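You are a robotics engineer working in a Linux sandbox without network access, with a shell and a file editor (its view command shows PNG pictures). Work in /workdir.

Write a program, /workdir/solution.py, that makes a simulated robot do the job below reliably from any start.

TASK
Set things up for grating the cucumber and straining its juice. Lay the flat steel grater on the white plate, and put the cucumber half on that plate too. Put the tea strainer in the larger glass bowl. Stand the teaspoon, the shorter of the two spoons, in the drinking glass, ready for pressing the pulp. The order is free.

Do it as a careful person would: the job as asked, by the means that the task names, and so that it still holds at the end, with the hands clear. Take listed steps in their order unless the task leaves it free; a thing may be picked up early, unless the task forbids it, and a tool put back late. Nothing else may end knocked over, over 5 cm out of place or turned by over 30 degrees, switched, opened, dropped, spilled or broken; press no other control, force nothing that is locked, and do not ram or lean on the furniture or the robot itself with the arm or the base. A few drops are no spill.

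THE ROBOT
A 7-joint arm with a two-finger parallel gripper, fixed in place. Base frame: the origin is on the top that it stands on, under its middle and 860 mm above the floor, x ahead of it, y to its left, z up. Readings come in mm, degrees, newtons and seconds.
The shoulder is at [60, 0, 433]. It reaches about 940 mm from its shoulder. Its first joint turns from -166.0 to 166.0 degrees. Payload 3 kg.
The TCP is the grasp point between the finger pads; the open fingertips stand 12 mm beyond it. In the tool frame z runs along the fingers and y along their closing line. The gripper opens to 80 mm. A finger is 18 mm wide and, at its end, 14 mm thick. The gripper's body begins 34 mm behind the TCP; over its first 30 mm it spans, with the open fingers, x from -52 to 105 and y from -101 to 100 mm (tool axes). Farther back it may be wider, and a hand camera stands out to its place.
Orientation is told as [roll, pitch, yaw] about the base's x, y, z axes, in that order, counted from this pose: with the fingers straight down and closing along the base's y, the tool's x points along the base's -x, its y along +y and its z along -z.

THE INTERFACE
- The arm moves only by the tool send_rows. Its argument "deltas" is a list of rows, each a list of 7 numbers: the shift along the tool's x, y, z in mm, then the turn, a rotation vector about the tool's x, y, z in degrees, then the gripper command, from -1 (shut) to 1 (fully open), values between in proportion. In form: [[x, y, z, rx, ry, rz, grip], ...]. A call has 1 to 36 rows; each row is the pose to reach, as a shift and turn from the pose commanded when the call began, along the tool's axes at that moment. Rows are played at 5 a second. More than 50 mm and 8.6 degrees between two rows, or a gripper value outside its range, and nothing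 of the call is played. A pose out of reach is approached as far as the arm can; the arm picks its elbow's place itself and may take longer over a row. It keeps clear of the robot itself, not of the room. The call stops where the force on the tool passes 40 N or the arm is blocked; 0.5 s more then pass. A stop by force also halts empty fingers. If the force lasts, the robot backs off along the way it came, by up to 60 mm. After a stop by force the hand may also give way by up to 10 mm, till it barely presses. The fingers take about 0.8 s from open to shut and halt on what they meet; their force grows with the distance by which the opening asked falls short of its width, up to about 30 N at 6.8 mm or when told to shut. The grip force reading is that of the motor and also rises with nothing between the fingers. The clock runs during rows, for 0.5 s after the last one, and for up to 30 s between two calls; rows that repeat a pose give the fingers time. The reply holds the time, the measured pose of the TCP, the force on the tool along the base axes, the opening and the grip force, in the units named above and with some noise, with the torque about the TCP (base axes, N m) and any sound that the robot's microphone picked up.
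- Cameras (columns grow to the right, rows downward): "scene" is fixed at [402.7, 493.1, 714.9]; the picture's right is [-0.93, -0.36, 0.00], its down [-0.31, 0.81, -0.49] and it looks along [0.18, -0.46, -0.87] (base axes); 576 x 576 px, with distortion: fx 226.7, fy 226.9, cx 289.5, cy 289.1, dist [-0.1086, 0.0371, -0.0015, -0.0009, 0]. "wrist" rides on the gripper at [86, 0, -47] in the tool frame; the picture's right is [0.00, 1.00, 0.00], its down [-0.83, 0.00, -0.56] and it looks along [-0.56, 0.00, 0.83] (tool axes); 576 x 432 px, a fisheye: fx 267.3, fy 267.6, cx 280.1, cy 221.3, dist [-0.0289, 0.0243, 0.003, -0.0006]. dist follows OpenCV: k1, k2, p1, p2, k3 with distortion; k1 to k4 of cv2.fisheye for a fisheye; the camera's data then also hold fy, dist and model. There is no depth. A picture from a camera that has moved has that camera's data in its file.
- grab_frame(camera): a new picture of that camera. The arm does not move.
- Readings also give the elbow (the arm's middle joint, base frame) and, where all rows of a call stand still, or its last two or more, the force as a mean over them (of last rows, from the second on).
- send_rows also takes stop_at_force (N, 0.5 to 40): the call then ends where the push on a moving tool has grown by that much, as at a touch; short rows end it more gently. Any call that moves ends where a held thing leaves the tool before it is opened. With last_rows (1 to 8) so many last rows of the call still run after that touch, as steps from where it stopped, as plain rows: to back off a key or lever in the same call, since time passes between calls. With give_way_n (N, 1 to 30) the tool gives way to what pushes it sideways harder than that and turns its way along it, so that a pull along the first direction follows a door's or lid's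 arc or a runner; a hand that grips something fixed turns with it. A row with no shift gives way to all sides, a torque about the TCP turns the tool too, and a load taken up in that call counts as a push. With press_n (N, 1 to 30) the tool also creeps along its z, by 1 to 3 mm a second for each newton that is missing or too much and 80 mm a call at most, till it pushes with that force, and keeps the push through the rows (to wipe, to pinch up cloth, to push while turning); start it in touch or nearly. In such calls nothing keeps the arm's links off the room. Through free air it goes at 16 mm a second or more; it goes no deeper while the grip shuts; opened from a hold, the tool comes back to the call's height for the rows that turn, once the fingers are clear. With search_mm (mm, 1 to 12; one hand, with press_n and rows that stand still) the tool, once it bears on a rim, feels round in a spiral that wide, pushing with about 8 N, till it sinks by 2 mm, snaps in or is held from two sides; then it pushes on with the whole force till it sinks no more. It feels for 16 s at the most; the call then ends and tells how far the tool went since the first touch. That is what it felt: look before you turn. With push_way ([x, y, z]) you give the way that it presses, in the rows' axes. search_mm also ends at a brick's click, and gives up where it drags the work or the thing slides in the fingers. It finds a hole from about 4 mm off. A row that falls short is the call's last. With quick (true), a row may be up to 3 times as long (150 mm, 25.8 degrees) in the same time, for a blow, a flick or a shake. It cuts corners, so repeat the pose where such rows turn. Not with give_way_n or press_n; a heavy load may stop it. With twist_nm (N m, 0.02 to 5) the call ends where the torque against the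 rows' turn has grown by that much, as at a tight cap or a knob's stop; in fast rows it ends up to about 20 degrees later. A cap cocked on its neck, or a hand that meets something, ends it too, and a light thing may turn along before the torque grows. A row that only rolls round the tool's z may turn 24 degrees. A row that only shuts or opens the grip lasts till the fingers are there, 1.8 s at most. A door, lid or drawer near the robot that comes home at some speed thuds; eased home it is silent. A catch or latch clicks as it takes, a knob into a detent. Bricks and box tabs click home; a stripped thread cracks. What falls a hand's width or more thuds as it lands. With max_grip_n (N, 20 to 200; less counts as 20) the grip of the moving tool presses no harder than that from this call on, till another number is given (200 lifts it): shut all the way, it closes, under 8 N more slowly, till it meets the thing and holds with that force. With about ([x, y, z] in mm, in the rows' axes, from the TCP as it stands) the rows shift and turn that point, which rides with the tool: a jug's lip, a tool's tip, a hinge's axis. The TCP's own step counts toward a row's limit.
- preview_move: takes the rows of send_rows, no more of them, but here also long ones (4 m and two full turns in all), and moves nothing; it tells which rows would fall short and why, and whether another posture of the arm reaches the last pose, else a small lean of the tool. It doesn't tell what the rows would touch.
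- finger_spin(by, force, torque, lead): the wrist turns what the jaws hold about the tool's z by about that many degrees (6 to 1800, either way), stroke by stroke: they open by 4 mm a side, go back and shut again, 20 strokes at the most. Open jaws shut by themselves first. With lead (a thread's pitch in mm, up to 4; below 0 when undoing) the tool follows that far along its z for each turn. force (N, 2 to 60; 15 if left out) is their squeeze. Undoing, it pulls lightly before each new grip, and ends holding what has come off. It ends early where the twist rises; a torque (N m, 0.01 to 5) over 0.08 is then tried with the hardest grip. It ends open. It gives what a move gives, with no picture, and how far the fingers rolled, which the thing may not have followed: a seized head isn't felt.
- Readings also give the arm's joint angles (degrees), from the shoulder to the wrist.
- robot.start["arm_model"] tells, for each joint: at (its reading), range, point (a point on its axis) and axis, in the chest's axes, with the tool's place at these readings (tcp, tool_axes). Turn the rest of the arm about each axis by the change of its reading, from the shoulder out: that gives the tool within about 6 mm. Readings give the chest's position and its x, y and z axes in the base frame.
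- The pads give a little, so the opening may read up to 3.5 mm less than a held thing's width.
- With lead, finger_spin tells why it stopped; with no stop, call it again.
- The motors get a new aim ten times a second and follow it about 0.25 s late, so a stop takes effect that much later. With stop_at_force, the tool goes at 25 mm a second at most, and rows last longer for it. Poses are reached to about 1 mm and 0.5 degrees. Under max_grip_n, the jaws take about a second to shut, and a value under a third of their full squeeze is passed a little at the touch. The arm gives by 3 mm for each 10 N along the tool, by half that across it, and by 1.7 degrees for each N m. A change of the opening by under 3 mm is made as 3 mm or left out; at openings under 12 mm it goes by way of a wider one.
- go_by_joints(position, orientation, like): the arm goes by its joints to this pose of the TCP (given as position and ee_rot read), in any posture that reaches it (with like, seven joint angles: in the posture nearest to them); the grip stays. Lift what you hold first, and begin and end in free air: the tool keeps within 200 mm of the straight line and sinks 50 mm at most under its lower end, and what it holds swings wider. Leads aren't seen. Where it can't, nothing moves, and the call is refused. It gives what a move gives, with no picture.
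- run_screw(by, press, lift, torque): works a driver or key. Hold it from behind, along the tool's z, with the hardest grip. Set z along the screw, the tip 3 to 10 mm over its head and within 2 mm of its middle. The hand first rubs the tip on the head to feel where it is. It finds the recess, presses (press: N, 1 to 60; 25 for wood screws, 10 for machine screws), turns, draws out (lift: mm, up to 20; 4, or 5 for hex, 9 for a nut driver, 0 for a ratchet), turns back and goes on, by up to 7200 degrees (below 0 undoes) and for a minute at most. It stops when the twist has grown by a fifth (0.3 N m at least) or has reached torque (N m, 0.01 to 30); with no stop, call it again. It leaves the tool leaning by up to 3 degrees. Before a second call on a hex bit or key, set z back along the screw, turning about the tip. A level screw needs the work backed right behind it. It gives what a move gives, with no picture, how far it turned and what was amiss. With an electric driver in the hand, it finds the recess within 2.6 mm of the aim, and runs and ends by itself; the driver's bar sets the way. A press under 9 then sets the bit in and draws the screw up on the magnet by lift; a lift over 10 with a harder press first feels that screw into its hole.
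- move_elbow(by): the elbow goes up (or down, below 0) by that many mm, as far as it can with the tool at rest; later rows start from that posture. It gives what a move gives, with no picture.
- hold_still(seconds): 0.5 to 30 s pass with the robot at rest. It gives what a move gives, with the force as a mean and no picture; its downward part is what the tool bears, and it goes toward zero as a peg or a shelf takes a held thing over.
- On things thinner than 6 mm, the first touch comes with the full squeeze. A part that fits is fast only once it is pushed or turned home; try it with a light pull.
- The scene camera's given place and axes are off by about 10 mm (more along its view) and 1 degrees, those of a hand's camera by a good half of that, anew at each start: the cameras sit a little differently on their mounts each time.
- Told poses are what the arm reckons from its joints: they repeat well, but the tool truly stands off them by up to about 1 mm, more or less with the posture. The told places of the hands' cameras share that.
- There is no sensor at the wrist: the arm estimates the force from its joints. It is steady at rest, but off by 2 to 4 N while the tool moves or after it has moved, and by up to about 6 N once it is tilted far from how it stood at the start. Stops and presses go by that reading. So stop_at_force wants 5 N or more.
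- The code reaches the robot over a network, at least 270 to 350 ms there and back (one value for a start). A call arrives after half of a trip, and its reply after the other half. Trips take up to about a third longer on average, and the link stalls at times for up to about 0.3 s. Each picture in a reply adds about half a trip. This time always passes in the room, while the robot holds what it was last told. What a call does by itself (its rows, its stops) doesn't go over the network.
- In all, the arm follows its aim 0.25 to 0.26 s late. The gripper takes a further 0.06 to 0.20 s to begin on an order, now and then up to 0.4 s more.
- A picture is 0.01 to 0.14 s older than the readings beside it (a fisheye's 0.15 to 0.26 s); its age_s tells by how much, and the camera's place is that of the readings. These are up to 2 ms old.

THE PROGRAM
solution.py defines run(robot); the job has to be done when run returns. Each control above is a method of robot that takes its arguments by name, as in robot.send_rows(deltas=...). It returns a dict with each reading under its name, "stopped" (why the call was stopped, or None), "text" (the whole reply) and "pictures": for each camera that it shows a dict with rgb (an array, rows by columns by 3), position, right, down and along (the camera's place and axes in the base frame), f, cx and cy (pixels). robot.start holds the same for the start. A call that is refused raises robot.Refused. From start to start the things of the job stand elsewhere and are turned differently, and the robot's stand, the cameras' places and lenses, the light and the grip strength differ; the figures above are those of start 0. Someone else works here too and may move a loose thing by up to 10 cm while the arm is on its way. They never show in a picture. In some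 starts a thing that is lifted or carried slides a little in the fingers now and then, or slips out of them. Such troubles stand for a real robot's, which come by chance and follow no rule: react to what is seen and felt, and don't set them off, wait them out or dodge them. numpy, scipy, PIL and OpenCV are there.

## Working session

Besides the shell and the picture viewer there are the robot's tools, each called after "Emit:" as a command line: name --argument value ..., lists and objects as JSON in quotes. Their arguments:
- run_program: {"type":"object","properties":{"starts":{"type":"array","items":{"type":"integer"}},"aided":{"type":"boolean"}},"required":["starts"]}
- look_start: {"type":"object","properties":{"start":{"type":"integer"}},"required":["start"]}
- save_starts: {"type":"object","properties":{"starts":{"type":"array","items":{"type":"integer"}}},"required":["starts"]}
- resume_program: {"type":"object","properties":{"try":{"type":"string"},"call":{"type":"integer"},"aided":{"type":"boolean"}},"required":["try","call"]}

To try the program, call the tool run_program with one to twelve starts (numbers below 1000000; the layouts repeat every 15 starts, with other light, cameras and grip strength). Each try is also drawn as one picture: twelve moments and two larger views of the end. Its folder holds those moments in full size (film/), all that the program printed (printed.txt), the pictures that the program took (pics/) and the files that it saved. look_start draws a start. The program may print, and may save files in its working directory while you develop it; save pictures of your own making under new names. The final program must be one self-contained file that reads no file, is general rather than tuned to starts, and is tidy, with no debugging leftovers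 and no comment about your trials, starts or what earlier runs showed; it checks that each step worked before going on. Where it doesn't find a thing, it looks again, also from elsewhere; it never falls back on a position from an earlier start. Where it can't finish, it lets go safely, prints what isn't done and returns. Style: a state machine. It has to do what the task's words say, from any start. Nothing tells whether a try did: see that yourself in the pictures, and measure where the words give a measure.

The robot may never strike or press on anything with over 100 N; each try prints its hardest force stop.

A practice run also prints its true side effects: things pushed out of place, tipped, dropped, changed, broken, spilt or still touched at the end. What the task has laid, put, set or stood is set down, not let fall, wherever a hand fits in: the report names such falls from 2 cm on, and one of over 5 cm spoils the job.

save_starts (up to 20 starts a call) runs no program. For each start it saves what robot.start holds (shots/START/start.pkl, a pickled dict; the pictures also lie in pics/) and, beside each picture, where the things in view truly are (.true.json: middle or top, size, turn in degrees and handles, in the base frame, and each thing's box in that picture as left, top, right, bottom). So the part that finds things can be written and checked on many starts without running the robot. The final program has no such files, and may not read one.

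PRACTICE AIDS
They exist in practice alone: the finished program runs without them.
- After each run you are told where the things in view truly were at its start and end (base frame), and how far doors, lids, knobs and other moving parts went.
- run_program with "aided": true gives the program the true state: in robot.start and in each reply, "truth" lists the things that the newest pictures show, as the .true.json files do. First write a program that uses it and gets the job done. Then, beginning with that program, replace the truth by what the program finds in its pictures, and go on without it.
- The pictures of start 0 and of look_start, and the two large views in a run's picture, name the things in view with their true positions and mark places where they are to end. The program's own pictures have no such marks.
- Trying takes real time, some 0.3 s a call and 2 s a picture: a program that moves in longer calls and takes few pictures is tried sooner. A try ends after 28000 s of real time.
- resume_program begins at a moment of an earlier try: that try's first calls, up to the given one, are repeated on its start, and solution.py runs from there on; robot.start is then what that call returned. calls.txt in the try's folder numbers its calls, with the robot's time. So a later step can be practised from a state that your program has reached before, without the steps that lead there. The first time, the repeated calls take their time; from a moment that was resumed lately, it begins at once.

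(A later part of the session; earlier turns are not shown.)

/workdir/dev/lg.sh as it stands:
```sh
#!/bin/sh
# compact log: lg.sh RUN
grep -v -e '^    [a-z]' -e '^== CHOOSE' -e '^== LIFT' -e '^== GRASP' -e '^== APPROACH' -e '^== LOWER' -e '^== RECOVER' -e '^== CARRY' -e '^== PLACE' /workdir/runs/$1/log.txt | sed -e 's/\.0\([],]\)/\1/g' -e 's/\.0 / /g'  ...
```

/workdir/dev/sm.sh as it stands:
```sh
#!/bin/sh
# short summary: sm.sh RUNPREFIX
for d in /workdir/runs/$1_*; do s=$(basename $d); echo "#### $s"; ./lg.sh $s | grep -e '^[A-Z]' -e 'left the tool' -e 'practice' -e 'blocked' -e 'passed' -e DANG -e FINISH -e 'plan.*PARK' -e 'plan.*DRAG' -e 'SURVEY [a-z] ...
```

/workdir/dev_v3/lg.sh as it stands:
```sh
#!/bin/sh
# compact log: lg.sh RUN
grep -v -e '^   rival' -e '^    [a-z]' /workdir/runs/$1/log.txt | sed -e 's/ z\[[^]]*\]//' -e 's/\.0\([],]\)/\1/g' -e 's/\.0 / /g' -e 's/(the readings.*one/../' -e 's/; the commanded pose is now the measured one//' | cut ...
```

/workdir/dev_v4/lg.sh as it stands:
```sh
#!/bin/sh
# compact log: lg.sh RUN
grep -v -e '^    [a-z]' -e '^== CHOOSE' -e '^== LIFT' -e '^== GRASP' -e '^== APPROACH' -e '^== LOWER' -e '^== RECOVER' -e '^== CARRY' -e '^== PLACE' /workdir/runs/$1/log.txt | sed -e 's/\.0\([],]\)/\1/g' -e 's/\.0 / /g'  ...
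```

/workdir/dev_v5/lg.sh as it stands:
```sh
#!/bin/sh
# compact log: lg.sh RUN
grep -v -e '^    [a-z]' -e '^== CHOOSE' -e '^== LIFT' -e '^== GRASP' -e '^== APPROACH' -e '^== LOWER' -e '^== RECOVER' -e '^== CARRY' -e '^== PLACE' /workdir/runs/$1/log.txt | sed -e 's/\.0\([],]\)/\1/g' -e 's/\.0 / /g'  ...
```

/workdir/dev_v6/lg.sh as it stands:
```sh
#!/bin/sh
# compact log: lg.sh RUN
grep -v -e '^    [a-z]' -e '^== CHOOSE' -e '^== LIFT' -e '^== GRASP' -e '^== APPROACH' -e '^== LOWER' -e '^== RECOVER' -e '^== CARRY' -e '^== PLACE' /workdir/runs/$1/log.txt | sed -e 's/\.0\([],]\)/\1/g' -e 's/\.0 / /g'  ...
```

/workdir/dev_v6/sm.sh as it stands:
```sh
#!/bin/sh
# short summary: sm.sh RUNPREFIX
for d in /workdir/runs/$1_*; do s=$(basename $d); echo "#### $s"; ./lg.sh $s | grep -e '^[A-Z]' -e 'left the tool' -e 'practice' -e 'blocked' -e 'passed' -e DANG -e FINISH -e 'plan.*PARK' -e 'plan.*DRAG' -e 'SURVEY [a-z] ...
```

```bash
cd /workdir/dev; ./lg.sh 030_start48 | cut -c1-150 | sed -n '1,400p' | grep -v -e '^ route extra (0,0)' -e '^ hold' | head -230
```

```text
== ORIENT  call 0 t 0
 table [502,237,0] 0.75 1.08
== SURVEY  call 10 t 19
== LOCATE grater call 35 t 59
 find plate score 0.92 [495,227,0] true [498,227,11] err 3.1 pic 17 views 2
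 find grater score 0.73 [856,-104,2] y175 t0 true [859,-102,2] y177 t0 err 3.7 pic 19 views 2
 plan 2.3 DELIVER [32,0,2] 66 0 a-15 b-0 cam- [-7,60,0,81,3,24,-185] 
 track grater score 0.69 seen 0.73 rival 0.69 at 1 [856,-104,2] y175 t0 true [859,-102,2] y177 t0 err 3.3 pic 20
== DESCEND grater call 46 t 102
 track grater score 0.49 seen 0.73 rival 0.49 at 1 [856,-103,2] y175 t0 true [859,-102,2] y177 t0 err 3.2 pic 21
 down off [0.2,0,1.4] F [1.5,0.2,2.1] w 79.9 gf 0.0
 shut off [0.1,0.1,1.3] F [1.6,0.9,0.6] w 64.3 gf 36.6
== SIGHT grater call 57 t 120
 (truth: teaspoon [706,106,7] -> [693,104,8] tilt 9 tcp [732,113,99] )
 !! go_by_joints call 61 practice drop [705,157,86] w 0.0
SIGHT: the grater has slipped out
== LOCATE grater call 63 t 140
 find plate score 0.88 [494,227,0] true [498,227,11] err 3.9 pic 25 views 2
 propped grater score 0.65 (flat 0.40) [665,140,10] y65 t13 true [665,140,9] y64 t13 err 0.5 pic 28
 find grater score 0.65 [665,140,10] y65 t13 true [665,140,9] y64 t13 err 0.5 pic 28 views 3
 plan 5 DELIVER [65,0,2] 66 0 a1 b13 cam- [17,49,0,97,0,34,-47] 
 track grater score 0.42 seen 0.65 rival 0.43 at 2 [663,139,10] y64 t13 true [665,140,9] y64 t13 err 2.1 pic 29
== DESCEND grater call 76 t 175
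 track grater score 0.35 seen 0.65 rival 0.35 at 2 [665,141,10] y64 t13 true [665,140,9] y64 t13 err 0.6 pic 30
 down off [0.3,-0.2,1.6] F [-1.9,-0.4,3.4] w 79.9 gf 0.1
 shut off [0.1,-0.2,1.6] F [-1.2,0,1.3] w 62.6 gf 37.5
== SIGHT grater call 87 t 193
 find plate score 0.44 [493,227,0] true [498,227,11] err 5.4 pic 33 views 1
 placing 0.6 DELIVER [469,183,18] y90 t4  tool tilt 14 way [[469,246,85],[469,246,15]] shows False
 !! send_rows call 94 stopped in row 4: force changed by as much as was aske [469,246,29] w 62.6
 down off [0.2,0.4,14] F [2.8,1.2,0.2] w 62.6 gf 36.6
PLACE: the grater did not get down
== SIGHT grater call 96 t 210
 find plate score 0.45 [493,226,0] true [498,227,11] err 5.4 pic 35 views 1
 placing 0.6 DELIVER [469,182,18] y90 t4  tool tilt 14 way [[469,245,85],[469,245,15]] shows False
 !! send_rows call 103 stopped in row 4: force changed by as much as was aske [469,246,28] w 62.6
 down off [0.1,0.3,13.6] F [-0.2,-0.5,2.6] w 62.6 gf 36.4
PLACE: the grater did not get down
== SIGHT grater call 105 t 227
 find plate score 0.44 [493,226,0] true [498,227,11] err 5 pic 37 views 1
 placing 0.6 DELIVER [469,182,18] y90 t4  tool tilt 14 way [[469,245,85],[469,245,15]] shows False
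 !! send_rows call 112 stopped in row 4: force changed by as much as was aske [470,245,29] w 62.6
 down off [0.2,-0,14.1] F [0.1,-1.1,1.1] w 62.6 gf 36.8
PLACE: the grater did not get down
== SIGHT grater call 114 t 243
 find plate score 0.46 [492,226,0] true [498,227,11] err 5.8 pic 39 views 1
 placing 0.6 DELIVER [468,183,18] y90 t4  tool tilt 14 way [[469,246,85],[469,246,15]] shows False
 !! send_rows call 120 stopped in row 4: the held thing left the tool [469,245,52] w 0.0
LOWER: the grater has slipped out
== LOCATE grater call 123 t 257
 find plate score 0.87 [497,227,0] true [498,227,11] err 1.4 pic 42 views 2
 propped grater score 0.53 (flat 0.16) [458,173,20] y90 t6 true [459,171,20] y90 t6 err 1.7 pic 45
 propped grater score 0.53 (flat 0.53) [458,173,20] y90 t6 true [459,171,20] y90 t6 err 1.8 pic 45
 find grater score 0.53 [458,173,20] y90 t6 true [459,171,20] y90 t6 err 1.7 pic 45 views 3
 plan 1.8 DELIVER [32,0,2] 66 0 a-9 b-0 cam- [35,28,-5,137,-26,25,-35] 
 track grater score 0.51 seen 0.53 rival 0.51 at 1 [459,173,20] y90 t6 true [459,171,20] y90 t6 err 2.2 pic 46
== DESCEND grater call 137 t 308
 track grater score 0.46 seen 0.53 rival 0.46 at 1 [458,173,20] y90 t6 true [459,171,20] y90 t6 err 1.8 pic 47
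 down off [0.5,-0.5,1.1] F [1.7,1.1,3.1] w 79.9 gf 0.1
 shut off [0.4,-0.6,1.1] F [1.3,1.1,0.9] w 64.3 gf 36.8
 placing 0.2 DELIVER [454,201,18] y60 t4  tool tilt 13 way [[390,367,62],[390,367,47],[470,228,47],[470,228,20]] shows True
 track plate score 0.56 seen 0.87 rival 0.56 at 1 [497,226,0] true [498,227,11] err 1.6 pic 50
 track plate score 0.60 seen 0.87 rival 0.60 at 3 [496,229,0] true [498,227,11] err 2.8 pic 51
 down off [0.1,-0.1,0.7] F [-0.2,0,3] w 64.3 gf 36.3
== CHECK grater call 156 t 343
 find plate score 0.85 [499,224,0] true [502,225,11] err 3.5 pic 53 views 2
 placed grater score 0.60 met True [457,197,16] y60 t11 true [457,196,19] y60 t5 err 0.6 pic 53
== LOCATE cucumber half call 161 t 349
 find plate score 0.84 [499,224,0] true [502,225,11] err 3.5 pic 55 views 2
 find cucumber half score 0.98 [561,-41,19] y-132 t0 true [559,-41,19] y-135 t3 err 1.8 pic 57 views 2
 plan 1.8 DELIVER [8,0,21] 38 0 a-0 b0 cam+ [-10,31,4,135,-7,15,-48] 
 track cucumber half score 0.86 seen 0.98 rival 0.86 at 1 [561,-41,19] y-134 t0 true [559,-41,19] y-135 t3 err 2.3 pic 58
== DESCEND cucumber half call 172 t 370
 track cucumber half score 0.65 seen 0.98 rival 0.65 at 13 [553,-47,19] y-139 t0 true [559,-41,19] y-135 t3 err 8.8 pic 59
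 down off [-0.1,0,0.2] F [0.3,0.7,0] w 66 gf 0.0
 shut off [-0.1,0,0.1] F [0.5,0.9,-0.1] w 37.7 gf 17.3
 placing 1.5 DELIVER [549,206,26] y-80 t0  tool tilt 0 way [[646,143,65],[646,143,55],[551,198,55],[551,198,28]] shows True
 track plate score 0.32 seen 0.84 rival 0.32 at 2 [497,223,0] true [502,225,11] err 5.7 pic 62
 !! send_rows call 186 practice drop [644,141,64] w 0.0
LOWER: the cucumber half has slipped out
== LOCATE cucumber half call 189 t 402
 find plate score 0.83 [502,224,0] true [502,225,11] err 1 pic 64 views 2
 propped cucumber half score 0.95 (flat 0.94) [643,149,21] y-80 t0 true [644,149,19] y-80 t3 err 1.1 pic 67
 find cucumber half score 0.94 [644,150,19] y-78 t0 true [644,149,19] y-80 t3 err 1.3 pic 67 views 3
 plan 4.7 DELIVER [8,0,27] 38 0 a0 b8 cam- [17,38,-3,120,5,14,88] 
 track cucumber half score 0.82 seen 0.94 rival 0.83 at 27 [645,146,19] y-83 t0 true [644,149,19] y-80 t3 err 2.9 pic 68
== DESCEND cucumber half call 202 t 424
 track cucumber half score 0.73 seen 0.94 rival 0.75 at 36 [645,151,19] y-78 t0 true [644,149,19] y-80 t3 err 2.2 pic 69
 down off [-0,-0.6,0.3] F [1.1,1.1,0.5] w 55.1 gf 0.1
 shut off [-0,-0.6,0.2] F [1,1.1,0.5] w 38.8 gf 17.9
 placing 0.8 DELIVER [544,189,26] y50 t0  tool tilt 8 way [[669,196,70],[669,196,61],[549,196,61],[549,196,34]] shows True
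 track plate score 0.57 seen 0.83 rival 0.57 at 1 [502,223,0] true [502,225,11] err 2 pic 72
 track plate score 0.52 seen 0.83 rival 0.52 at 4 [502,227,0] true [502,225,11] err 2.1 pic 73
 down off [0.7,0.6,1.5] F [1.9,3,3.3] w 38.1 gf 17.9
== CHECK cucumber half call 221 t 461
 find plate score 0.87 [499,223,0] true [502,225,11] err 3.8 pic 75 views 2
 placed grater score 0.56 met True [457,197,16] y60 t10 true [457,196,19] y60 t5 err 1.6 pic 75
 placed cucumber half score 0.99 met True [545,189,30] y49 t0 true [546,192,25] y49 t3 err 2.9 pic 75
== LOCATE tea strainer call 226 t 468
 find large bowl score 0.44 [237,452,0] true [236,454,35] err 1.9 pic 77 views 2
 find tea strainer score 0.71 [333,-40,24] y-50 t0 true [334,-39,24] y-51 t0 err 1.5 pic 79 views 2
 plan 2.9 DELIVER [-10,0,22] 17 0 a0 b-4 cam- [5,18,-7,167,7,-2,41] 
 track tea strainer score 0.73 seen 0.71 rival 0.73 at 1 [333,-40,24] y-50 t0 true [334,-39,24] y-51 t0 err 0.8 pic 80
== DESCEND tea strainer call 240 t 496
 track tea strainer score 0.44 seen 0.71 rival 0.44 at 7 [338,-44,24] y-50 t0 true [334,-39,24] y-51 t0 err 6.9 pic 81
 down off [0.6,-0.1,0.4] F [-0.5,1.7,0.9] w 36 gf 0.0
 shut off [0.6,-0.1,0.5] F [-0.5,1.5,1.1] w 17 gf 37.0
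 placing 1.4 DELIVER [206,426,57] y40 t33  tool tilt 33 way [[269,300,153],[269,300,134],[199,421,134],[199,421,60]] shows True
 track large bowl score 0.19 seen 0.44 rival 0.22 at 6 [239,447,0] true [236,454,35] err 7.3 pic 84
 !! send_rows call 255 practice drop [216,388,133] w 0.0
LOWER: the tea strainer has slipped out
== LOCATE tea strainer call 258 t 533
 find large bowl score 0.35 [236,452,0] true [236,454,35] err 1.7 pic 86 views 2
 placed tea strainer score 0.45 met True [206,426,50] y59 t164 true [208,430,56] y64 t33 err 4.5 pic 86
 plan 11.8 DELIVER [-10,0,22] 17 0 a153 b-1 cam- [53,23,11,156,-15,-15,19] 
 track tea strainer score 0.13 seen 0.29 rival 0.17 at 33 [206,422,50] y58 t164 true [208,430,56] y64 t33 err 8.5 pic 87
== DESCEND tea strainer call 265 t 547
 track tea strainer score 0.02 seen 0.29 rival 0.07 at 14 [214,417,50] y56 t164 true [208,430,56] y64 t33 err 13.9 pic 88
DESCEND: the tea strainer has moved
== LOCATE tea strainer call 271 t 558
 find large bowl score 0.38 [236,452,0] true [236,454,35] err 1.6 pic 90 views 2
 placed tea strainer score 0.45 met True [206,425,49] y59 t164 true [208,430,56] y64 t33 err 5 pic 90
 plan 13 DELIVER [-65,0,8] 17 0 a167 b0 cam- [23,15,42,158,-4,10,9] 
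 track tea strainer score 0.12 seen 0.32 rival 0.12 at 4 [205,421,49] y58 t164 true [208,430,56] y64 t33 err 9.1 pic 91
== DESCEND tea strainer call 279 t 575
 track tea strainer score 0.04 seen 0.32 rival 0.18 at 49 [205,421,49] y58 t164 true [208,430,56] y64 t33 err 9.1 pic 92
DESCEND: the tea strainer has moved
== LOCATE tea strainer call 285 t 586
 find large bowl score 0.36 [236,452,0] true [236,454,35] err 1.6 pic 94 views 2
 placed tea strainer score 0.47 met True [207,425,49] y59 t165 true [208,430,56] y64 t33 err 4.8 pic 94
 plan 13.4 DELIVER [-10,0,22] 17 0 a153 b-1 cam- [53,23,11,156,-15,-15,19] 
 track tea strainer score 0.11 seen 0.32 rival 0.17 at 34 [206,423,49] y59 t165 true [208,430,56] y64 t33 err 6.9 pic 95
APPROACH: the tea strainer has moved
== LOCATE tea strainer call 294 t 604
 find large bowl score 0.37 [236,452,0] true [236,454,35] err 1.6 pic 97 views 2
 placed tea strainer score 0.45 met True [207,425,49] y59 t165 true [208,430,56] y64 t33 err 5.1 pic 97
 plan 7.6 PARK [-65,0,8] 17 0 a-155 b-15 cam- [55,27,4,127,24,66,4] 
 track tea strainer score 0.19 seen 0.31 rival 0.19 at 2 [205,426,49] y60 t165 true [208,430,56] y64 t33 err 5.3 pic 98
== DESCEND tea strainer call 303 t 624
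 track tea strainer score 0.12 seen 0.31 rival 0.07 at 19 [206,427,49] y61 t165 true [208,430,56] y64 t33 err 3.2 pic 99
 down off [0.1,-0.1,-0.6] F [0.9,-0.3,2.9] w 40.1 gf 0.0
 (truth: tea strainer [208,430,56] -> [227,413,62] tilt 90 tcp [177,372,78] )
 (truth: large bowl [236,454,35] -> [241,455,35] tilt 0 tcp [177,372,78] )
 shut off [0.2,0.1,-0.2] F [0.6,1.3,2.2] w 2 gf 37.2
GRASP: the fingers missed the tea strainer
 (truth: tea strainer [227,413,62] -> [224,418,59] tilt 86 tcp [177,372,78] )
== LOCATE tea strainer call 313 t 643
 find large bowl score 0.22 [241,453,0] true [241,455,35] err 1.6 pic 101 views 2
 placed tea strainer score 0.18 met True [212,405,57] y54 t33 true [224,418,59] y28 t86 err 17.3 pic 101
 propped tea strainer score 0.10 (flat 0.10) [240,401,21] y66 t8 true [224,418,59] y28 t86 err 22.8 pic 104
 propped tea strainer score 0.17 (flat 0.10) [226,413,56] y42 t168 true [224,418,59] y28 t86 err 5.2 pic 104
 find tea strainer score 0.17 [226,413,56] y42 t168 true [224,418,59] y28 t86 err 5.2 pic 104 views 3
 propped tea strainer score 0.09 (flat 0.05) [223,411,42] y41 t15 true [224,418,59] y28 t86 err 6.8 pic 107
 propped tea strainer score 0.19 (flat 0.09) [225,412,50] y40 t159 true [224,418,59] y28 t86 err 5.9 pic 107
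 find tea strainer score 0.19 [225,412,50] y38 t156 true [224,418,59] y28 t86 err 5.8 pic 107 views 3
 propped tea strainer score 0.11 (flat 0.11) [467,109,20] y-166 t3 true [224,418,59] y28 t86 err 392.8 pic 110
 find tea strainer score 0.11 [464,105,24] y-165 t0 true [224,418,59] y28 t86 err 394.7 pic 110 views 3
 propped tea strainer score 0.08 (flat 0.07) [-206,548,8] y90 t159 true [224,418,59] y28 t86 err 449.6 pic 113
 find tea strainer score 0.07 [-205,544,24] y90 t0 true [224,418,59] y28 t86 err 447.6 pic 113 views 3
 propped tea strainer score 0.05 (flat 0.07) [-191,506,11] y-89 t166 true [224,418,59] y28 t86 err 424.1 pic 116
 find tea strainer score 0.07 [-206,556,24] y90 t0 true [224,418,59] y28 t86 err 451.5 pic 116 views 3
The tea strainer is not where it was thought to be.
== SURVEY tea strainer call 353 t 816
== LOCATE teaspoon call 379 t 878
 find drinking glass score 0.88 [702,395,0] true [703,396,46] err 1.7 pic 130 views 2
 find teaspoon score 0.53 [692,103,7] y90 t0 true [692,104,7] y88 t13 err 1.3 pic 132 views 2
 plan 2.6 DELIVER [-48,0,3] 7 0 a15 b0 cam+ [-2,46,4,104,23,32,71] 
 track teaspoon score 0.48 seen 0.53 rival 0.48 at 1 [691,102,7] y89 t0 true [692,104,7] y88 t13 err 2.4 pic 133
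== DESCEND teaspoon call 390 t 924
 track teaspoon score 0.49 seen 0.53 rival 0.49 at 1 [692,102,7] y90 t0 true [692,104,7] y88 t13 err 2.2 pic 134
 down off [0.2,-0.2,1.6] F [-0.4,1.3,4] w 24.5 gf 0.6
 shut off [0.2,-0.2,1.7] F [0.2,1.3,1.6] w 7.8 gf 37.2
 placing 1.1 DELIVER [713,401,72] y-150 t61  tool tilt 46 way [[673,315,227],[673,315,212],[728,410,212],[728,410,118]] shows True
 !! go_by_joints call 402 practice drop [663,-44,171] w 0.0
CARRY: the teaspoon has slipped out
== LOCATE teaspoon call 404 t 952
 find drinking glass score 0.89 [703,394,0] true [703,396,46] err 2 pic 138 views 2
 placed teaspoon score 0.42 met True [698,397,62] y-33 t57 true [683,-20,7] y143 t0 err 417.4 pic 138
 propped teaspoon score 0.50 (flat 0.50) [682,-21,6] y143 t0 true [683,-20,7] y143 t0 err 1.3 pic 141
 find teaspoon score 0.50 [682,-21,7] y143 t0 true [683,-20,7] y143 t0 err 1.4 pic 141 views 3
 plan 2.5 DELIVER [-48,0,3] 7 0 a15 b0 cam+ [-8,56,1,80,8,57,25] 
 track teaspoon score 0.46 seen 0.50 rival 0.46 at 1 [683,-21,7] y142 t0 true [683,-20,7] y143 t0 err 1.1 pic 142
== DESCEND teaspoon call 417 t 990
 track teaspoon score 0.39 seen 0.50 rival 0.39 at 2 [680,-21,7] y144 t0 true [683,-20,7] y143 t0 err 3 pic 143
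 !! send_rows call 423 stopped in row 7: force changed by as much as was aske [720,-51,14] w 23.8
 down off [-0,-0.3,1.6] F [-0.1,3,2.3] w 23.8 gf 0.1
 shut off [-0,-0.3,1.6] F [0.2,2.6,2] w 8.2 gf 36.9
 placing 1 DELIVER [714,401,72] y-150 t61  tool tilt 46 way [[674,314,227],[674,314,212],[729,409,212],[729,409,118]] shows True
 track drinking glass score 0.56 seen 0.89 rival 0.56 at 1 [702,394,0] true [703,396,46] err 2.5 pic 146
 track drinking glass score 0.58 seen 0.89 rival 0.58 at 1 [703,394,0] true [703,396,46] err 1.5 pic 147
 down off [0.3,0,0.8] F [-0.6,0.4,2] w 8.2 gf 37.0
 (truth: teaspoon [716,402,73] -> [714,402,67] tilt 54 tcp [729,409,119] )
== CHECK teaspoon call 437 t 1030
 find drinking glass score 0.81 [703,394,0] true [703,396,46] err 1.6 pic 149 views 2
 placed teaspoon score 0.82 met True [713,399,68] y-147 t136 true [714,402,67] y-150 t54 err 3 pic 149
== LOCATE tea strainer call 444 t 1039
 find large bowl score 0.36 [241,454,0] true [241,455,35] err 1.4 pic 151 views 2
 placed tea strainer score 0.20 met True [215,407,54] y52 t34 true [224,418,59] y28 t86 err 14.6 pic 151
 propped tea strainer score 0.08 (flat 0.07) [87,419,6] y94 t159 true [224,418,59] y28 t86 err 137.4 pic 154
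 propped tea strainer score 0.16 (flat 0.08) [338,276,67] y171 t23 true [224,418,59] y28 t86 err 182.4 pic 154
 find tea strainer score 0.16 [338,276,67] y171 t23 true [224,418,59] y28 t86 err 182.4 pic 154 views 3
 propped tea strainer score 0.09 (flat 0.10) [477,289,4] y56 t166 true [224,418,59] y28 t86 err 283.9 pic 157
 propped tea strainer score 0.11 (flat 0.10) [230,405,73] y12 t15 true [224,418,59] y28 t86 err 14.2 pic 157
 find tea strainer score 0.11 [446,170,25] y71 t12 true [224,418,59] y28 t86 err 333.2 pic 157 views 3
 propped tea strainer score 0.08 (flat 0.07) [87,419,8] y94 t160 true [224,418,59] y28 t86 err 137.4 pic 160
 propped tea strainer score 0.17 (flat 0.08) [354,274,56] y173 t23 true [224,418,59] y28 t86 err 194.3 pic 160
 find tea strainer score 0.17 [347,273,61] y172 t23 true [224,418,59] y28 t86 err 190.2 pic 160 views 3
 propped tea strainer score 0.27 (flat 0.22) [874,192,9] y97 t164 true [224,418,59] y28 t86 err 687.7 pic 163
 find tea strainer score 0.27 [874,192,9] y97 t164 true [224,418,59] y28 t86 err 687.7 pic 163 views 3
 propped tea strainer score 0.26 (flat 0.21) [1023,205,5] y88 t163 true [224,418,59] y28 t86 err 827.3 pic 166
 find tea strainer score 0.26 [1023,205,5] y88 t163 true [224,418,59] y28 t86 err 827.3 pic 166 views 3
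The tea strainer is not where it was thought to be.
== SURVEY tea strainer call 482 t 1215
== LOCATE tea strainer call 508 t 1273
 find large bowl score 0.37 [241,453,0] true [241,455,35] err 2.4 pic 180 views 2
 placed tea strainer score 0.20 met True [221,428,54] y42 t31 true [224,418,59] y28 t86 err 10.4 pic 180
 propped tea strainer score 0.08 (flat 0.07) [88,426,8] y91 t170 true [224,418,59] y28 t86 err 136.5 pic 183
 propped tea strainer score 0.09 (flat 0.07) [87,433,8] y90 t169 true [224,418,59] y28 t86 err 137.4 pic 183
 find tea strainer score 0.09 [87,433,8] y90 t169 true [224,418,59] y28 t86 err 137.4 pic 183 views 3
 propped tea strainer score 0.11 (flat 0.10) [239,400,25] y63 t14 true [224,418,59] y28 t86 err 23.8 pic 186
 propped tea strainer score 0.13 (flat 0.10) [231,421,51] y46 t170 true [224,418,59] y28 t86 err 7.9 pic 186
 find tea strainer score 0.15 [226,411,54] y46 t165 true [224,418,59] y28 t86 err 6.8 pic 186 views 3
 propped tea strainer score 0.23 (flat 0.22) [877,192,17] y99 t168 true [224,418,59] y28 t86 err 690.9 pic 189
 find tea strainer score 0.22 [1010,186,24] y97 t0 true [224,418,59] y28 t86 err 819.9 pic 189 views 3
 propped tea strainer score 0.23 (flat 0.21) [1019,195,13] y-91 t167 true [224,418,59] y28 t86 err 826.1 pic 192
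 find tea strainer score 0.21 [1024,198,3] y86 t166 true [224,418,59] y28 t86 err 829.6 pic 192 views 3
 propped tea strainer score 0.22 (flat 0.22) [1024,200,5] y83 t159 true [224,418,59] y28 t86 err 829 pic 195
 find tea strainer score 0.22 [1025,201,3] y86 t166 true [224,418,59] y28 t86 err 829.7 pic 195 views 3
The tea strainer is not where it was thought to be.
== SURVEY tea strainer call 553 t 1477
```

```bash
cd /workdir/dev && ./lg.sh 030_start49 | cut -c1-140 | grep -v -e '^ route extra (0,0)' -e '^ hold' -e '^ propped' -e '^ track' -e 'find plate' -e 'find drinking' -e 'find large' -e '^ down' -e '^ shut' -e '^== DESC' | head -190
```

```text
== ORIENT  call 0 t 0
 table [491,-161,0] -45.25 1.56
== SURVEY  call 10 t 18
== LOCATE grater call 38 t 63
 find grater score 0.76 [540,-511,2] y-5 t0 true [539,-511,2] y-5 t0 err 1 pic 19 views 2
 plan 1.8 DELIVER [32,0,2] 66 0 a0 b-0 cam- [-44,59,-1,78,2,43,-41] 
 !! send_rows call 57 stopped in row 7: force changed by as much as was aske [577,-515,13] w 79.9
== SIGHT grater call 62 t 125
 placing 0.2 DELIVER [491,-64,18] y-105 t4  tool tilt 2 way [[610,-176,66],[610,-176,52],[481,-101,52],[481,-101,24]] shows True
 (truth: teaspoon [603,-260,7] -> [598,-261,10] tilt 8 tcp [562,-254,86] )
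 !! go_by_joints call 68 practice drop [583,-227,70] w 0.0
CARRY: the grater has slipped out
== LOCATE grater call 70 t 147
 find grater score 0.44 [573,-181,8] y-112 t12 true [573,-179,9] y-111 t12 err 1.6 pic 30 views 3
 plan 7.2 DELIVER [100,0,2] 66 0 a0 b-8 cam- [-29,35,0,128,4,12,79] 
 !! send_rows call 89 stopped in row 7: force changed by as much as was aske [535,-278,17] w 79.4
 !! send_rows call 93 stopped in row 4: the held thing left the tool [533,-277,61] w 0.0
LIFT: the grater has slipped out
== LOCATE grater call 96 t 219
 find grater score 0.48 [572,-176,9] y-115 t13 true [571,-175,8] y-113 t11 err 1.1 pic 38 views 3
 plan 8.6 DELIVER [100,0,2] 66 0 a0 b-8 cam- [-29,35,-1,129,3,11,82] 
 !! send_rows call 116 stopped in row 7: force changed by as much as was aske [530,-269,16] w 79.9
 !! send_rows call 120 stopped in row 3: the held thing left the tool [528,-268,49] w 0.0
LIFT: the grater has slipped out
== LOCATE grater call 123 t 294
 find grater score 0.44 [567,-174,9] y-120 t10 true [567,-173,8] y-119 t10 err 0.9 pic 46 views 3
 plan 9.6 DELIVER [100,0,2] 66 0 a-14 b-8 cam- [-40,34,8,128,33,20,55] 
 !! send_rows call 143 stopped in row 7: force changed by as much as was aske [517,-264,17] w 79.9
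 !! send_rows call 147 stopped in row 4: the held thing left the tool [514,-269,63] w 11.5
 (truth: plate [454,-105,11] -> [483,-43,11] tilt 0 tcp [514,-269,63] )
LIFT: the grater has slipped out
== LOCATE grater call 150 t 368
 find grater score 0.55 [568,-176,9] y-123 t13 true [568,-176,8] y-121 t11 err 0.3 pic 56 views 3
 plan 4.5 DELIVER [65,0,2] 66 0 a-0 b-8 cam- [-23,34,-2,132,4,9,94] 
== SIGHT grater call 179 t 432
 !! go_by_joints call 183 the held thing left the tool [532,-240,80] w 9.5
SIGHT: the grater has slipped out
== LOCATE grater call 185 t 445
 find grater score 0.61 [583,-182,8] y-145 t13 true [583,-181,8] y-144 t12 err 0.9 pic 66 views 3
 plan 5.2 DELIVER [65,0,2] 66 0 a1 b-13 cam- [-9,35,-13,129,24,18,103] 
 !! send_rows call 205 stopped in row 7: force changed by as much as was aske [527,-217,13] w 79.7
== SIGHT grater call 210 t 504
 !! go_by_joints call 214 the held thing left the tool [533,-243,75] w 12.8
SIGHT: the grater has slipped out
== LOCATE cucumber half call 216 t 518
 find cucumber half score 0.96 [224,-332,19] y64 t0 true [222,-332,19] y66 t3 err 1.8 pic 75 views 2
 plan 0.7 DELIVER [8,0,21] 38 0 a0 b-0 cam- [-63,22,0,158,-3,0,-125] 
 placing 0.5 DELIVER [442,-76,26] y130 t0  tool tilt 0 way [[331,-98,65],[331,-98,56],[437,-70,56],[437,-70,29]] shows True
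 !! send_rows call 241 practice drop [375,-89,56] w 0.5
LOWER: the cucumber half did not get down
== SIGHT cucumber half call 243 t 568
The cucumber half has turned in the fingers.
 placing 2.6 PARK [362,-429,20] y-45 t0  tool tilt 0 way [[368,-436,97],[368,-436,22]] shows False
== LOCATE cucumber half call 252 t 590
 placed cucumber half score 0.00 met False [363,-429,20] y-45 t0 true [281,-200,19] y150 t90 err 243.4 pic 84
 find cucumber half score 0.44 [288,-297,72] y-62 t0 true [281,-200,19] y150 t90 err 97.4 pic 87 views 3
 find cucumber half score 0.88 [279,-200,19] y149 t0 true [281,-200,19] y150 t90 err 2.2 pic 90 views 3
 find cucumber half score 0.95 [280,-199,19] y149 t0 true [281,-200,19] y150 t90 err 1.4 pic 93 views 3
 plan 1.6 DELIVER [8,0,21] 38 0 a15 b-0 cam+ [-25,18,-13,161,8,17,-14] 
 placing 0.5 DELIVER [476,-93,26] y170 t0  tool tilt 15 way [[528,-195,65],[528,-195,55],[468,-91,55],[468,-91,28]] shows True
 !! send_rows call 294 stopped in row 3: force changed by as much as was aske [470,-95,28] w 37.6
== CHECK cucumber half call 297 t 685
 placed cucumber half score 0.99 met True [471,-95,31] y169 t0 true [472,-94,25] y170 t90 err 1.7 pic 101
== LOCATE tea strainer call 302 t 692
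 find tea strainer score 0.81 [344,-279,24] y-30 t0 true [343,-278,24] y-30 t0 err 1.2 pic 105 views 2
 plan 4 DELIVER [-10,0,22] 17 0 a0 b4 cam- [-60,23,11,154,-5,5,-14] 
 placing 3.2 DELIVER [518,256,57] y-90 t33  tool tilt 33 way [[405,152,153],[405,152,134],[518,265,134],[518,265,61]] shows True
 route extra (0,45) [[385,-109,129],[379,59,138],[405,143,149]]
 !! send_rows call 330 practice drop [440,186,134] w 0.0
LOWER: the tea strainer has slipped out
== LOCATE tea strainer call 333 t 763
 placed tea strainer score 0.09 met True [474,202,61] y20 t35 true [382,230,25] y-49 t3 err 96.2 pic 112
 find tea strainer score 0.40 [384,230,27] y-49 t4 true [382,230,25] y-49 t3 err 1.6 pic 115 views 3
 find tea strainer score 0.45 [382,229,27] y-48 t2 true [382,230,25] y-49 t3 err 1.2 pic 118 views 3
 plan 6 PARK [63,-27,40] 2 -145 a2 b-0 cam+ [22,18,2,157,-5,4,-137] 
 placing 2.4 PARK [365,136,25] y-15 t0  tool tilt 1 way [[421,95,121],[421,95,46]] shows False
== LOCATE tea strainer call 369 t 891
 placed tea strainer score 0.07 met True [523,255,55] y-90 t34 true [366,138,24] y-19 t3 err 195.6 pic 125
 find tea strainer score 0.55 [366,138,24] y-19 t0 true [366,138,24] y-19 t3 err 0.6 pic 128 views 3
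 plan 4.9 DELIVER [-10,0,22] 17 0 a0 b-4 cam- [40,20,-8,162,14,2,37] 
 placing 3.5 DELIVER [546,184,57] y130 t33  tool tilt 33 way [[431,107,153],[431,107,133],[552,177,133],[552,177,60]] shows True
== CHECK tea strainer call 401 t 983
 placed tea strainer score 0.76 met True [546,183,59] y131 t33 true [547,185,58] y131 t34 err 1.7 pic 135
== LOCATE teaspoon call 406 t 990
 find teaspoon score 0.29 [603,-268,7] y108 t0 true [602,-266,10] y108 t4 err 2.3 pic 139 views 2
 plan 2.5 DELIVER [-48,0,3] 7 0 a25 b0 cam+ [-35,58,1,78,16,66,29] 
 !! send_rows call 425 stopped in row 7: force changed by as much as was aske [618,-314,15] w 23.6
 (truth: grater [567,-177,7] -> [594,-204,2] tilt 0 tcp [618,-314,15] )
 placing 0.7 DELIVER [881,-216,72] y180 t61  tool tilt 36 way [[801,-271,226],[801,-271,212],[897,-216,212],[897,-216,118]] shows True
 !! go_by_joints call 432 practice drop [802,-271,227] w 0.0
CARRY: the teaspoon has slipped out
== LOCATE teaspoon call 435 t 1049
 placed teaspoon score 0.47 met True [857,-216,68] y0 t55 true [903,-270,7] y-180 t0 err 70.7 pic 145
 find teaspoon score 0.41 [904,-272,7] y180 t0 true [903,-270,7] y-180 t0 err 1.8 pic 148 views 3
 find teaspoon score 0.41 [904,-272,7] y179 t0 true [903,-270,7] y-180 t0 err 2 pic 151 views 3
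APPROACH: no way to take the teaspoon
== LOCATE teaspoon call 454 t 1099
 placed teaspoon score 0.49 met True [857,-215,67] y7 t54 true [903,-270,7] y-180 t0 err 71.9 pic 153
 find teaspoon score 0.39 [904,-271,7] y180 t0 true [903,-270,7] y-180 t0 err 1.6 pic 156 views 3
APPROACH: no way to take the teaspoon
== LOCATE teaspoon call 466 t 1134
 placed teaspoon score 0.39 met True [857,-217,64] y-3 t51 true [903,-270,7] y-180 t0 err 70.6 pic 158
 find teaspoon score 0.41 [903,-272,7] y179 t0 true [903,-270,7] y-180 t0 err 1.6 pic 161 views 3
APPROACH: no way to take the teaspoon
== LOCATE teaspoon call 478 t 1172
 placed teaspoon score 0.46 met True [857,-216,71] y7 t55 true [903,-270,7] y-180 t0 err 70.8 pic 163
 find teaspoon score 0.38 [903,-271,7] y180 t0 true [903,-270,7] y-180 t0 err 1.5 pic 166 views 3
APPROACH: no way to take the teaspoon
== LOCATE teaspoon call 490 t 1207
 placed teaspoon score 0.44 met True [854,-213,72] y2 t50 true [903,-270,7] y-180 t0 err 74.8 pic 168
 find teaspoon score 0.40 [904,-272,7] y179 t0 true [903,-270,7] y-180 t0 err 1.7 pic 171 views 3
APPROACH: no way to take the teaspoon
== LOCATE grater call 502 t 1242
 find grater score 0.70 [594,-205,2] y-141 t0 true [594,-204,2] y-140 t0 err 0.7 pic 176 views 3
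 plan 3.9 DELIVER [65,0,2] 66 0 a-15 b-0 cam- [-41,36,13,128,30,13,81] 
 !! send_rows call 524 stopped in row 7: force changed by as much as was aske [543,-248,15] w 79.7
 placing 1.2 DELIVER [436,-27,18] y15 t4  tool tilt 19 way [[499,-9,96],[499,-9,26]] shows True
 !! go_by_joints call 531 the held thing left the tool [559,-90,103] w 11.0
CARRY: the grater has slipped out
== LOCATE grater call 533 t 1326
 find grater score 0.41 [510,-52,19] y-25 t5 true [507,-51,19] y-25 t3 err 2.9 pic 185 views 3
 plan 9.7 DELIVER [100,0,2] 66 0 a-3 b13 cam- [-21,34,9,126,10,19,2] 
== SIGHT grater call 558 t 1395
 !! go_by_joints call 559 the held thing left the tool [596,-113,109] w 13.0
SIGHT: the grater has slipped out
== LOCATE grater call 561 t 1402
 find grater score 0.40 [519,-53,19] y-37 t5 true [517,-51,18] y-36 t5 err 2.9 pic 194 views 3
 plan 10.3 DELIVER [100,0,2] 66 0 a12 b13 cam- [-19,34,4,136,-9,-8,31] 
== SIGHT grater call 586 t 1470
SIGHT: the plate was not found
== SIGHT grater call 590 t 1480
 placing 2.9 DELIVER [439,-28,18] y15 t4  tool tilt 15 way [[536,-3,83],[536,-3,13]] shows False
 !! send_rows call 599 stopped in row 4: force changed by as much as was aske [537,-3,29] w 62.1
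PLACE: the grater did not get down
== SIGHT grater call 601 t 1501
 !! go_by_joints call 602 the held thing left the tool [554,-103,78] w 13.3
SIGHT: the grater has slipped out
== LOCATE grater call 604 t 1508
 find grater score 0.25 [454,-126,32] y21 t43 true [454,-123,35] y25 t47 err 2.5 pic 207 views 3
 find grater score 0.35 [456,-124,36] y22 t41 true [454,-123,35] y25 t47 err 2.2 pic 210 views 3
 find grater score 0.01 [391,-575,29] y141 t9 true [454,-123,35] y25 t47 err 456.1 pic 213 views 3
 find grater score 0.07 [770,-471,10] y77 t11 true [454,-123,35] y25 t47 err 470.1 pic 216 views 3
The grater is not where it was thought to be.
== SURVEY grater call 636 t 1637
== LOCATE grater call 660 t 1687
 find grater score 0.14 [426,-141,6] y21 t16 true [454,-123,35] y25 t47 err 32.8 pic 233 views 3
 find grater score 0.13 [457,-126,36] y18 t29 true [454,-123,35] y25 t47 err 3.9 pic 236 views 3
The grater is not where it was thought to be.
== SURVEY grater call 677 t 1779
== LOCATE grater call 705 t 1848
 find grater score 0.17 [450,-123,18] y22 t15 true [454,-123,35] y25 t47 err 4 pic 253 views 3
 find grater score 0.35 [454,-124,33] y23 t47 true [454,-123,35] y25 t47 err 1.2 pic 256 views 3
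 plan inf DRAG [0,0,0] 0 0 a-1 b-47 cam- [-19,18,0,154,1,8,-110] ([-20,9,11],[-13,-74,0])
 !! send_rows call 730 stopped in row 7: force changed by as much as was aske [435,-131,48] w 0.0
== DRAG grater call 730 t 1980
 (truth: cucumber half [471,-94,25] -> [468,-75,25] tilt 52 tcp [435,-131,48] )
== LOCATE teaspoon call 732 t 1986
 placed teaspoon score 0.48 met True [858,-215,68] y1 t55 true [903,-270,7] y-180 t0 err 71.2 pic 260
 find teaspoon score 0.32 [774,-492,7] y55 t0 true [903,-270,7] y-180 t0 err 256.7 pic 263 views 3
APPROACH: no way to take the teaspoon
== LOCATE teaspoon call 744 t 2008
 placed teaspoon score 0.44 met True [857,-216,69] y0 t55 true [903,-270,7] y-180 t0 err 70.8 pic 265
 find teaspoon score 0.31 [774,-491,7] y56 t0 true [903,-270,7] y-180 t0 err 256.2 pic 268 views 3
APPROACH: no way to take the teaspoon
== LOCATE teaspoon call 755 t 2059
 placed teaspoon score 0.46 met True [857,-216,68] y0 t55 true [903,-270,7] y-180 t0 err 70.9 pic 270
 find teaspoon score 0.31 [774,-492,7] y56 t0 true [903,-270,7] y-180 t0 err 256.2 pic 273 views 3
APPROACH: no way to take the teaspoon
== LOCATE teaspoon call 766 t 2110
 placed teaspoon score 0.45 met True [857,-216,68] y1 t55 true [903,-270,7] y-180 t0 err 71.1 pic 275
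 find teaspoon score 0.32 [774,-491,7] y56 t0 true [903,-270,7] y-180 t0 err 256.2 pic 278 views 3
APPROACH: no way to take the teaspoon
== LOCATE teaspoon call 777 t 2162
 placed teaspoon score 0.45 met True [858,-217,70] y4 t56 true [903,-270,7] y-180 t0 err 69.9 pic 280
 find teaspoon score 0.32 [774,-491,7] y56 t0 true [903,-270,7] y-180 t0 err 255.9 pic 283 views 3
APPROACH: no way to take the teaspoon
== LOCATE teaspoon call 788 t 2213
 placed teaspoon score 0.48 met True [857,-215,68] y2 t55 true [903,-270,7] y-180 t0 err 71.5 pic 285
 find teaspoon score 0.31 [774,-491,7] y56 t0 true [903,-270,7] y-180 t0 err 256.1 pic 288 views 3
APPROACH: no way to take the teaspoon
== REVIEW teaspoon call 799 t 2263
== CHECK cucumber half call 799 t 2263
 placed cucumber half score 0.55 met True [462,-78,16] y171 t0 true [468,-75,25] y179 t52 err 6.9 pic 290
== LOCATE cucumber half call 804 t 2302
 placed cucumber half score 0.54 met True [463,-77,17] y171 t0 true [468,-75,25] y179 t52 err 5.5 pic 292
 find cucumber half score 0.56 [465,-75,30] y177 t0 true [468,-75,25] y179 t52 err 3.2 pic 295 views 3
 find cucumber half score 0.47 [453,-76,36] y164 t89 true [468,-75,25] y179 t52 err 15.2 pic 298 views 3
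 find cucumber half score 0.15 [346,-172,57] y-100 t89 true [468,-75,25] y179 t52 err 155.8 pic 301 views 3
 find cucumber half score 0.58 [34,265,19] y134 t0 true [468,-75,25] y179 t52 err 551.2 pic 304 views 3
The cucumber half is not where it was thought to be.
```

```bash
cd /workdir/dev && ./sm.sh 030 | cut -c1-110 | awk '/start48/{s=1} /start50/{s=0} !s'; ./lg.sh 030_start47 | grep -n -A14 'LOCATE cucumber' | grep -v -e '^.*hold' -e 'route extra' | cut -c1-150 | head -60
```

```text
#### 030_start45
 !! send_rows call 58 stopped in row 5: the held thing left the tool [735,84,65] w 0.0
 !! send_rows call 84 stopped in row 7: the held thing left the tool [737,117,96] w 40.5
 !! go_by_joints call 114 practice drop [602,264,76] w 0.0
 !! send_rows call 139 stopped in row 5: the held thing left the tool [643,161,66] w 0.0
GRASP: the fingers missed the grater
 hold w 64.5 n 48 present -0.04 best 0.20 [4,7,36] DANGLES [639,221,85] y115 t0 true [637,223,100] y
The grater has turned in the fingers.
 !! send_rows call 192 stopped in row 16: the held thing left the tool [650,240,16] w 0.0
 !! go_by_joints call 258 practice drop [346,266,139] w 0.0
 plan 4.8 PARK [44,0,36] 70 -50 a3 b0 cam- [16,18,18,160,-7,5,-147] 
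 !! send_rows call 286 stopped in row 7: the held thing left the tool [334,227,105] w 15.8
 plan 4.9 PARK [44,0,36] 70 -35 a4 b0 cam- [18,18,16,160,-9,5,-162] 
 !! send_rows call 347 stopped in row 7: the held thing left the tool [487,3,93] w 0.0
 !! go_by_joints call 425 practice drop [691,306,226] w 0.0
The teaspoon is not where it was thought to be.
== SURVEY teaspoon call 453 t 1118
 plan inf DRAG [0,0,0] 0 0 a-30 b20 cam- [44,53,-11,107,21,-13,-177] ([5,0,27],[13,74,0])
 plan 6 PARK [-27,0,6] 7 0 a-15 b-3 cam+ [33,66,-1,68,15,33,-55] 
The teaspoon has turned in the fingers.
The teaspoon has turned in the fingers.
CARRY: no way to set the teaspoon down
The teaspoon has turned in the fingers.
CARRY: no way to set the teaspoon down
The teaspoon has turned in the fingers.
CARRY: no way to set the teaspoon down
The teaspoon has turned in the fingers.
CARRY: no way to set the teaspoon down
The teaspoon has turned in the fingers.
CARRY: no way to set the teaspoon down
The teaspoon has turned in the fingers.
CARRY: no way to set the teaspoon down
The teaspoon has turned in the fingers.
CARRY: no way to set the teaspoon down
 !! send_rows call 586 stopped in row 3: the held thing left the tool [466,18,49] w 0.0
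 !! send_rows call 612 stopped in row 6: the held thing left the tool [626,232,82] w 16.3
 !! send_rows call 646 stopped in row 10: the held thing left the tool [387,189,55] w 30.8
 !! send_rows call 674 stopped in row 7: the held thing left the tool [388,162,86] w 14.5
CARRY: no way to set the grater down
CARRY: no way to set the grater down
CARRY: no way to set the grater down
CARRY: no way to set the grater down
 !! send_rows call 739 stopped in row 5: the held thing left the tool [552,108,70] w 0.0
The teaspoon has slid in the fingers.
The teaspoon has slid in the fingers.
== FINISH tea strainer call 837 t 2051 real 2552 MB 346
#### 030_start47
 !! go_by_joints call 62 practice drop [504,-346,74] w 0.0
DESCEND: the grater has moved
 !! go_by_joints call 150 practice drop [395,-158,73] w 0.0
 plan 6.9 PARK [44,0,36] 70 50 a-20 b-23 cam- [-91,13,3,162,8,34,3] 
 !! go_by_joints call 214 practice drop [377,-117,119] w 0.0
 !! go_by_joints call 281 practice drop [588,-330,197] w 0.0
== FINISH tea strainer call 340 t 787 real 778 MB 270
#### 030_start50
 !! go_by_joints call 68 practice drop [-10,-757,91] w 0.0
 !! send_rows call 95 stopped in row 5: the held thing left the tool [19,-787,59] w 3.1
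 !! go_by_joints call 124 the held thing left the tool [21,-692,88] w 0.0
 !! send_rows call 150 stopped in row 6: the held thing left the tool [54,-718,86] w 11.3
The grater has slid in the fingers.
 !! go_by_joints call 218 practice drop [14,-566,87] w 0.0
The tea strainer is not where it was thought to be.
== SURVEY tea strainer call 266 t 605
 plan 5.8 PARK [44,0,36] 70 -50 a-20 b23 cam- [-97,12,10,166,-38,33,1] 
 !! go_by_joints call 312 practice drop [11,-434,112] w 0.0
 !! go_by_joints call 341 the held thing left the tool [10,-371,106] w 0.0
 !! go_by_joints call 411 practice drop [233,-656,179] w 0.0
== FINISH tea strainer call 476 t 1092 real 1200 MB 314
52:== LOCATE cucumber half call 127 t 291
53- find plate score 0.90 [375,-206,0] true [376,-210,11] err 4 pic 48 views 2
54- find cucumber half score 0.99 [292,-395,19] y-165 t0 true [289,-394,19] y-165 t3 err 2.8 pic 50 views 2
55- plan 0.9 DELIVER [8,0,21] 38 0 a-0 b0 cam+ [-64,27,2,142,-6,10,-72] 
56- track cucumber half score 0.89 seen 0.99 rival 0.89 at 2 [292,-393,19] y-166 t0 true [289,-394,19] y-165 t3 err 3.4 pic 51
57-== DESCEND cucumber half call 138 t 310
58- track cucumber half score 0.73 seen 0.99 rival 0.73 at 3 [290,-394,19] y-168 t0 true [289,-394,19] y-165 t3 err 1.1 pic 52
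59- down off [-0,-0.4,0.2] F [-1.6,-0.2,1.9] w 65.9 gf 0.1
60- shut off [-0.1,-0.3,0] F [-1.5,-0.2,2] w 37.7 gf 18.0
61- placing 0.6 DELIVER [348,-159,26] y-150 t0  tool tilt 0 way [[374,-38,65],[374,-38,55],[341,-164,55],[341,-164,28]] shows True
--
69:== LOCATE cucumber half call 152 t 358
70- find plate score 0.83 [374,-206,0] true [376,-210,11] err 4.2 pic 56 views 2
71- propped cucumber half score 0.97 (flat 0.78) [403,-155,28] y-156 t0 true [400,-155,25] y-155 t3 err 2.5 pic 59
72- find cucumber half score 0.97 [403,-155,28] y-156 t0 true [400,-155,25] y-155 t3 err 2.5 pic 59 views 3
73- plan 2.3 DELIVER [8,0,21] 38 0 a-0 b4 cam+ [-14,21,-7,159,10,-3,-54] 
74- track cucumber half score 0.87 seen 0.97 rival 0.87 at 0 [403,-156,28] y-154 t0 true [400,-155,25] y-155 t3 err 2.7 pic 60
75-== DESCEND cucumber half call 165 t 383
76- track cucumber half score 0.67 seen 0.97 rival 0.67 at 3 [400,-155,28] y-157 t0 true [400,-155,25] y-155 t3 err 0.5 pic 61
77- down off [0,0.2,0.2] F [0.1,1.5,-0.3] w 65.9 gf 0.1
78- shut off [0,0.2,0.2] F [0.1,1.4,-0.1] w 38.1 gf 18.2
79- placing 0.9 DELIVER [365,-153,26] y-170 t0  tool tilt 4 way [[417,-50,65],[417,-50,55],[357,-154,55],[357,-154,28]] shows True
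81- track plate score 0.62 seen 0.83 rival 0.62 at 3 [373,-209,0] true [376,-210,11] err 3 pic 64
82- track plate score 0.61 seen 0.83 rival 0.61 at 1 [375,-208,0] true [376,-210,11] err 2.4 pic 65
83- !! send_rows call 182 stopped in row 3: force changed by as much as was aske [356,-156,30] w 37.7
```

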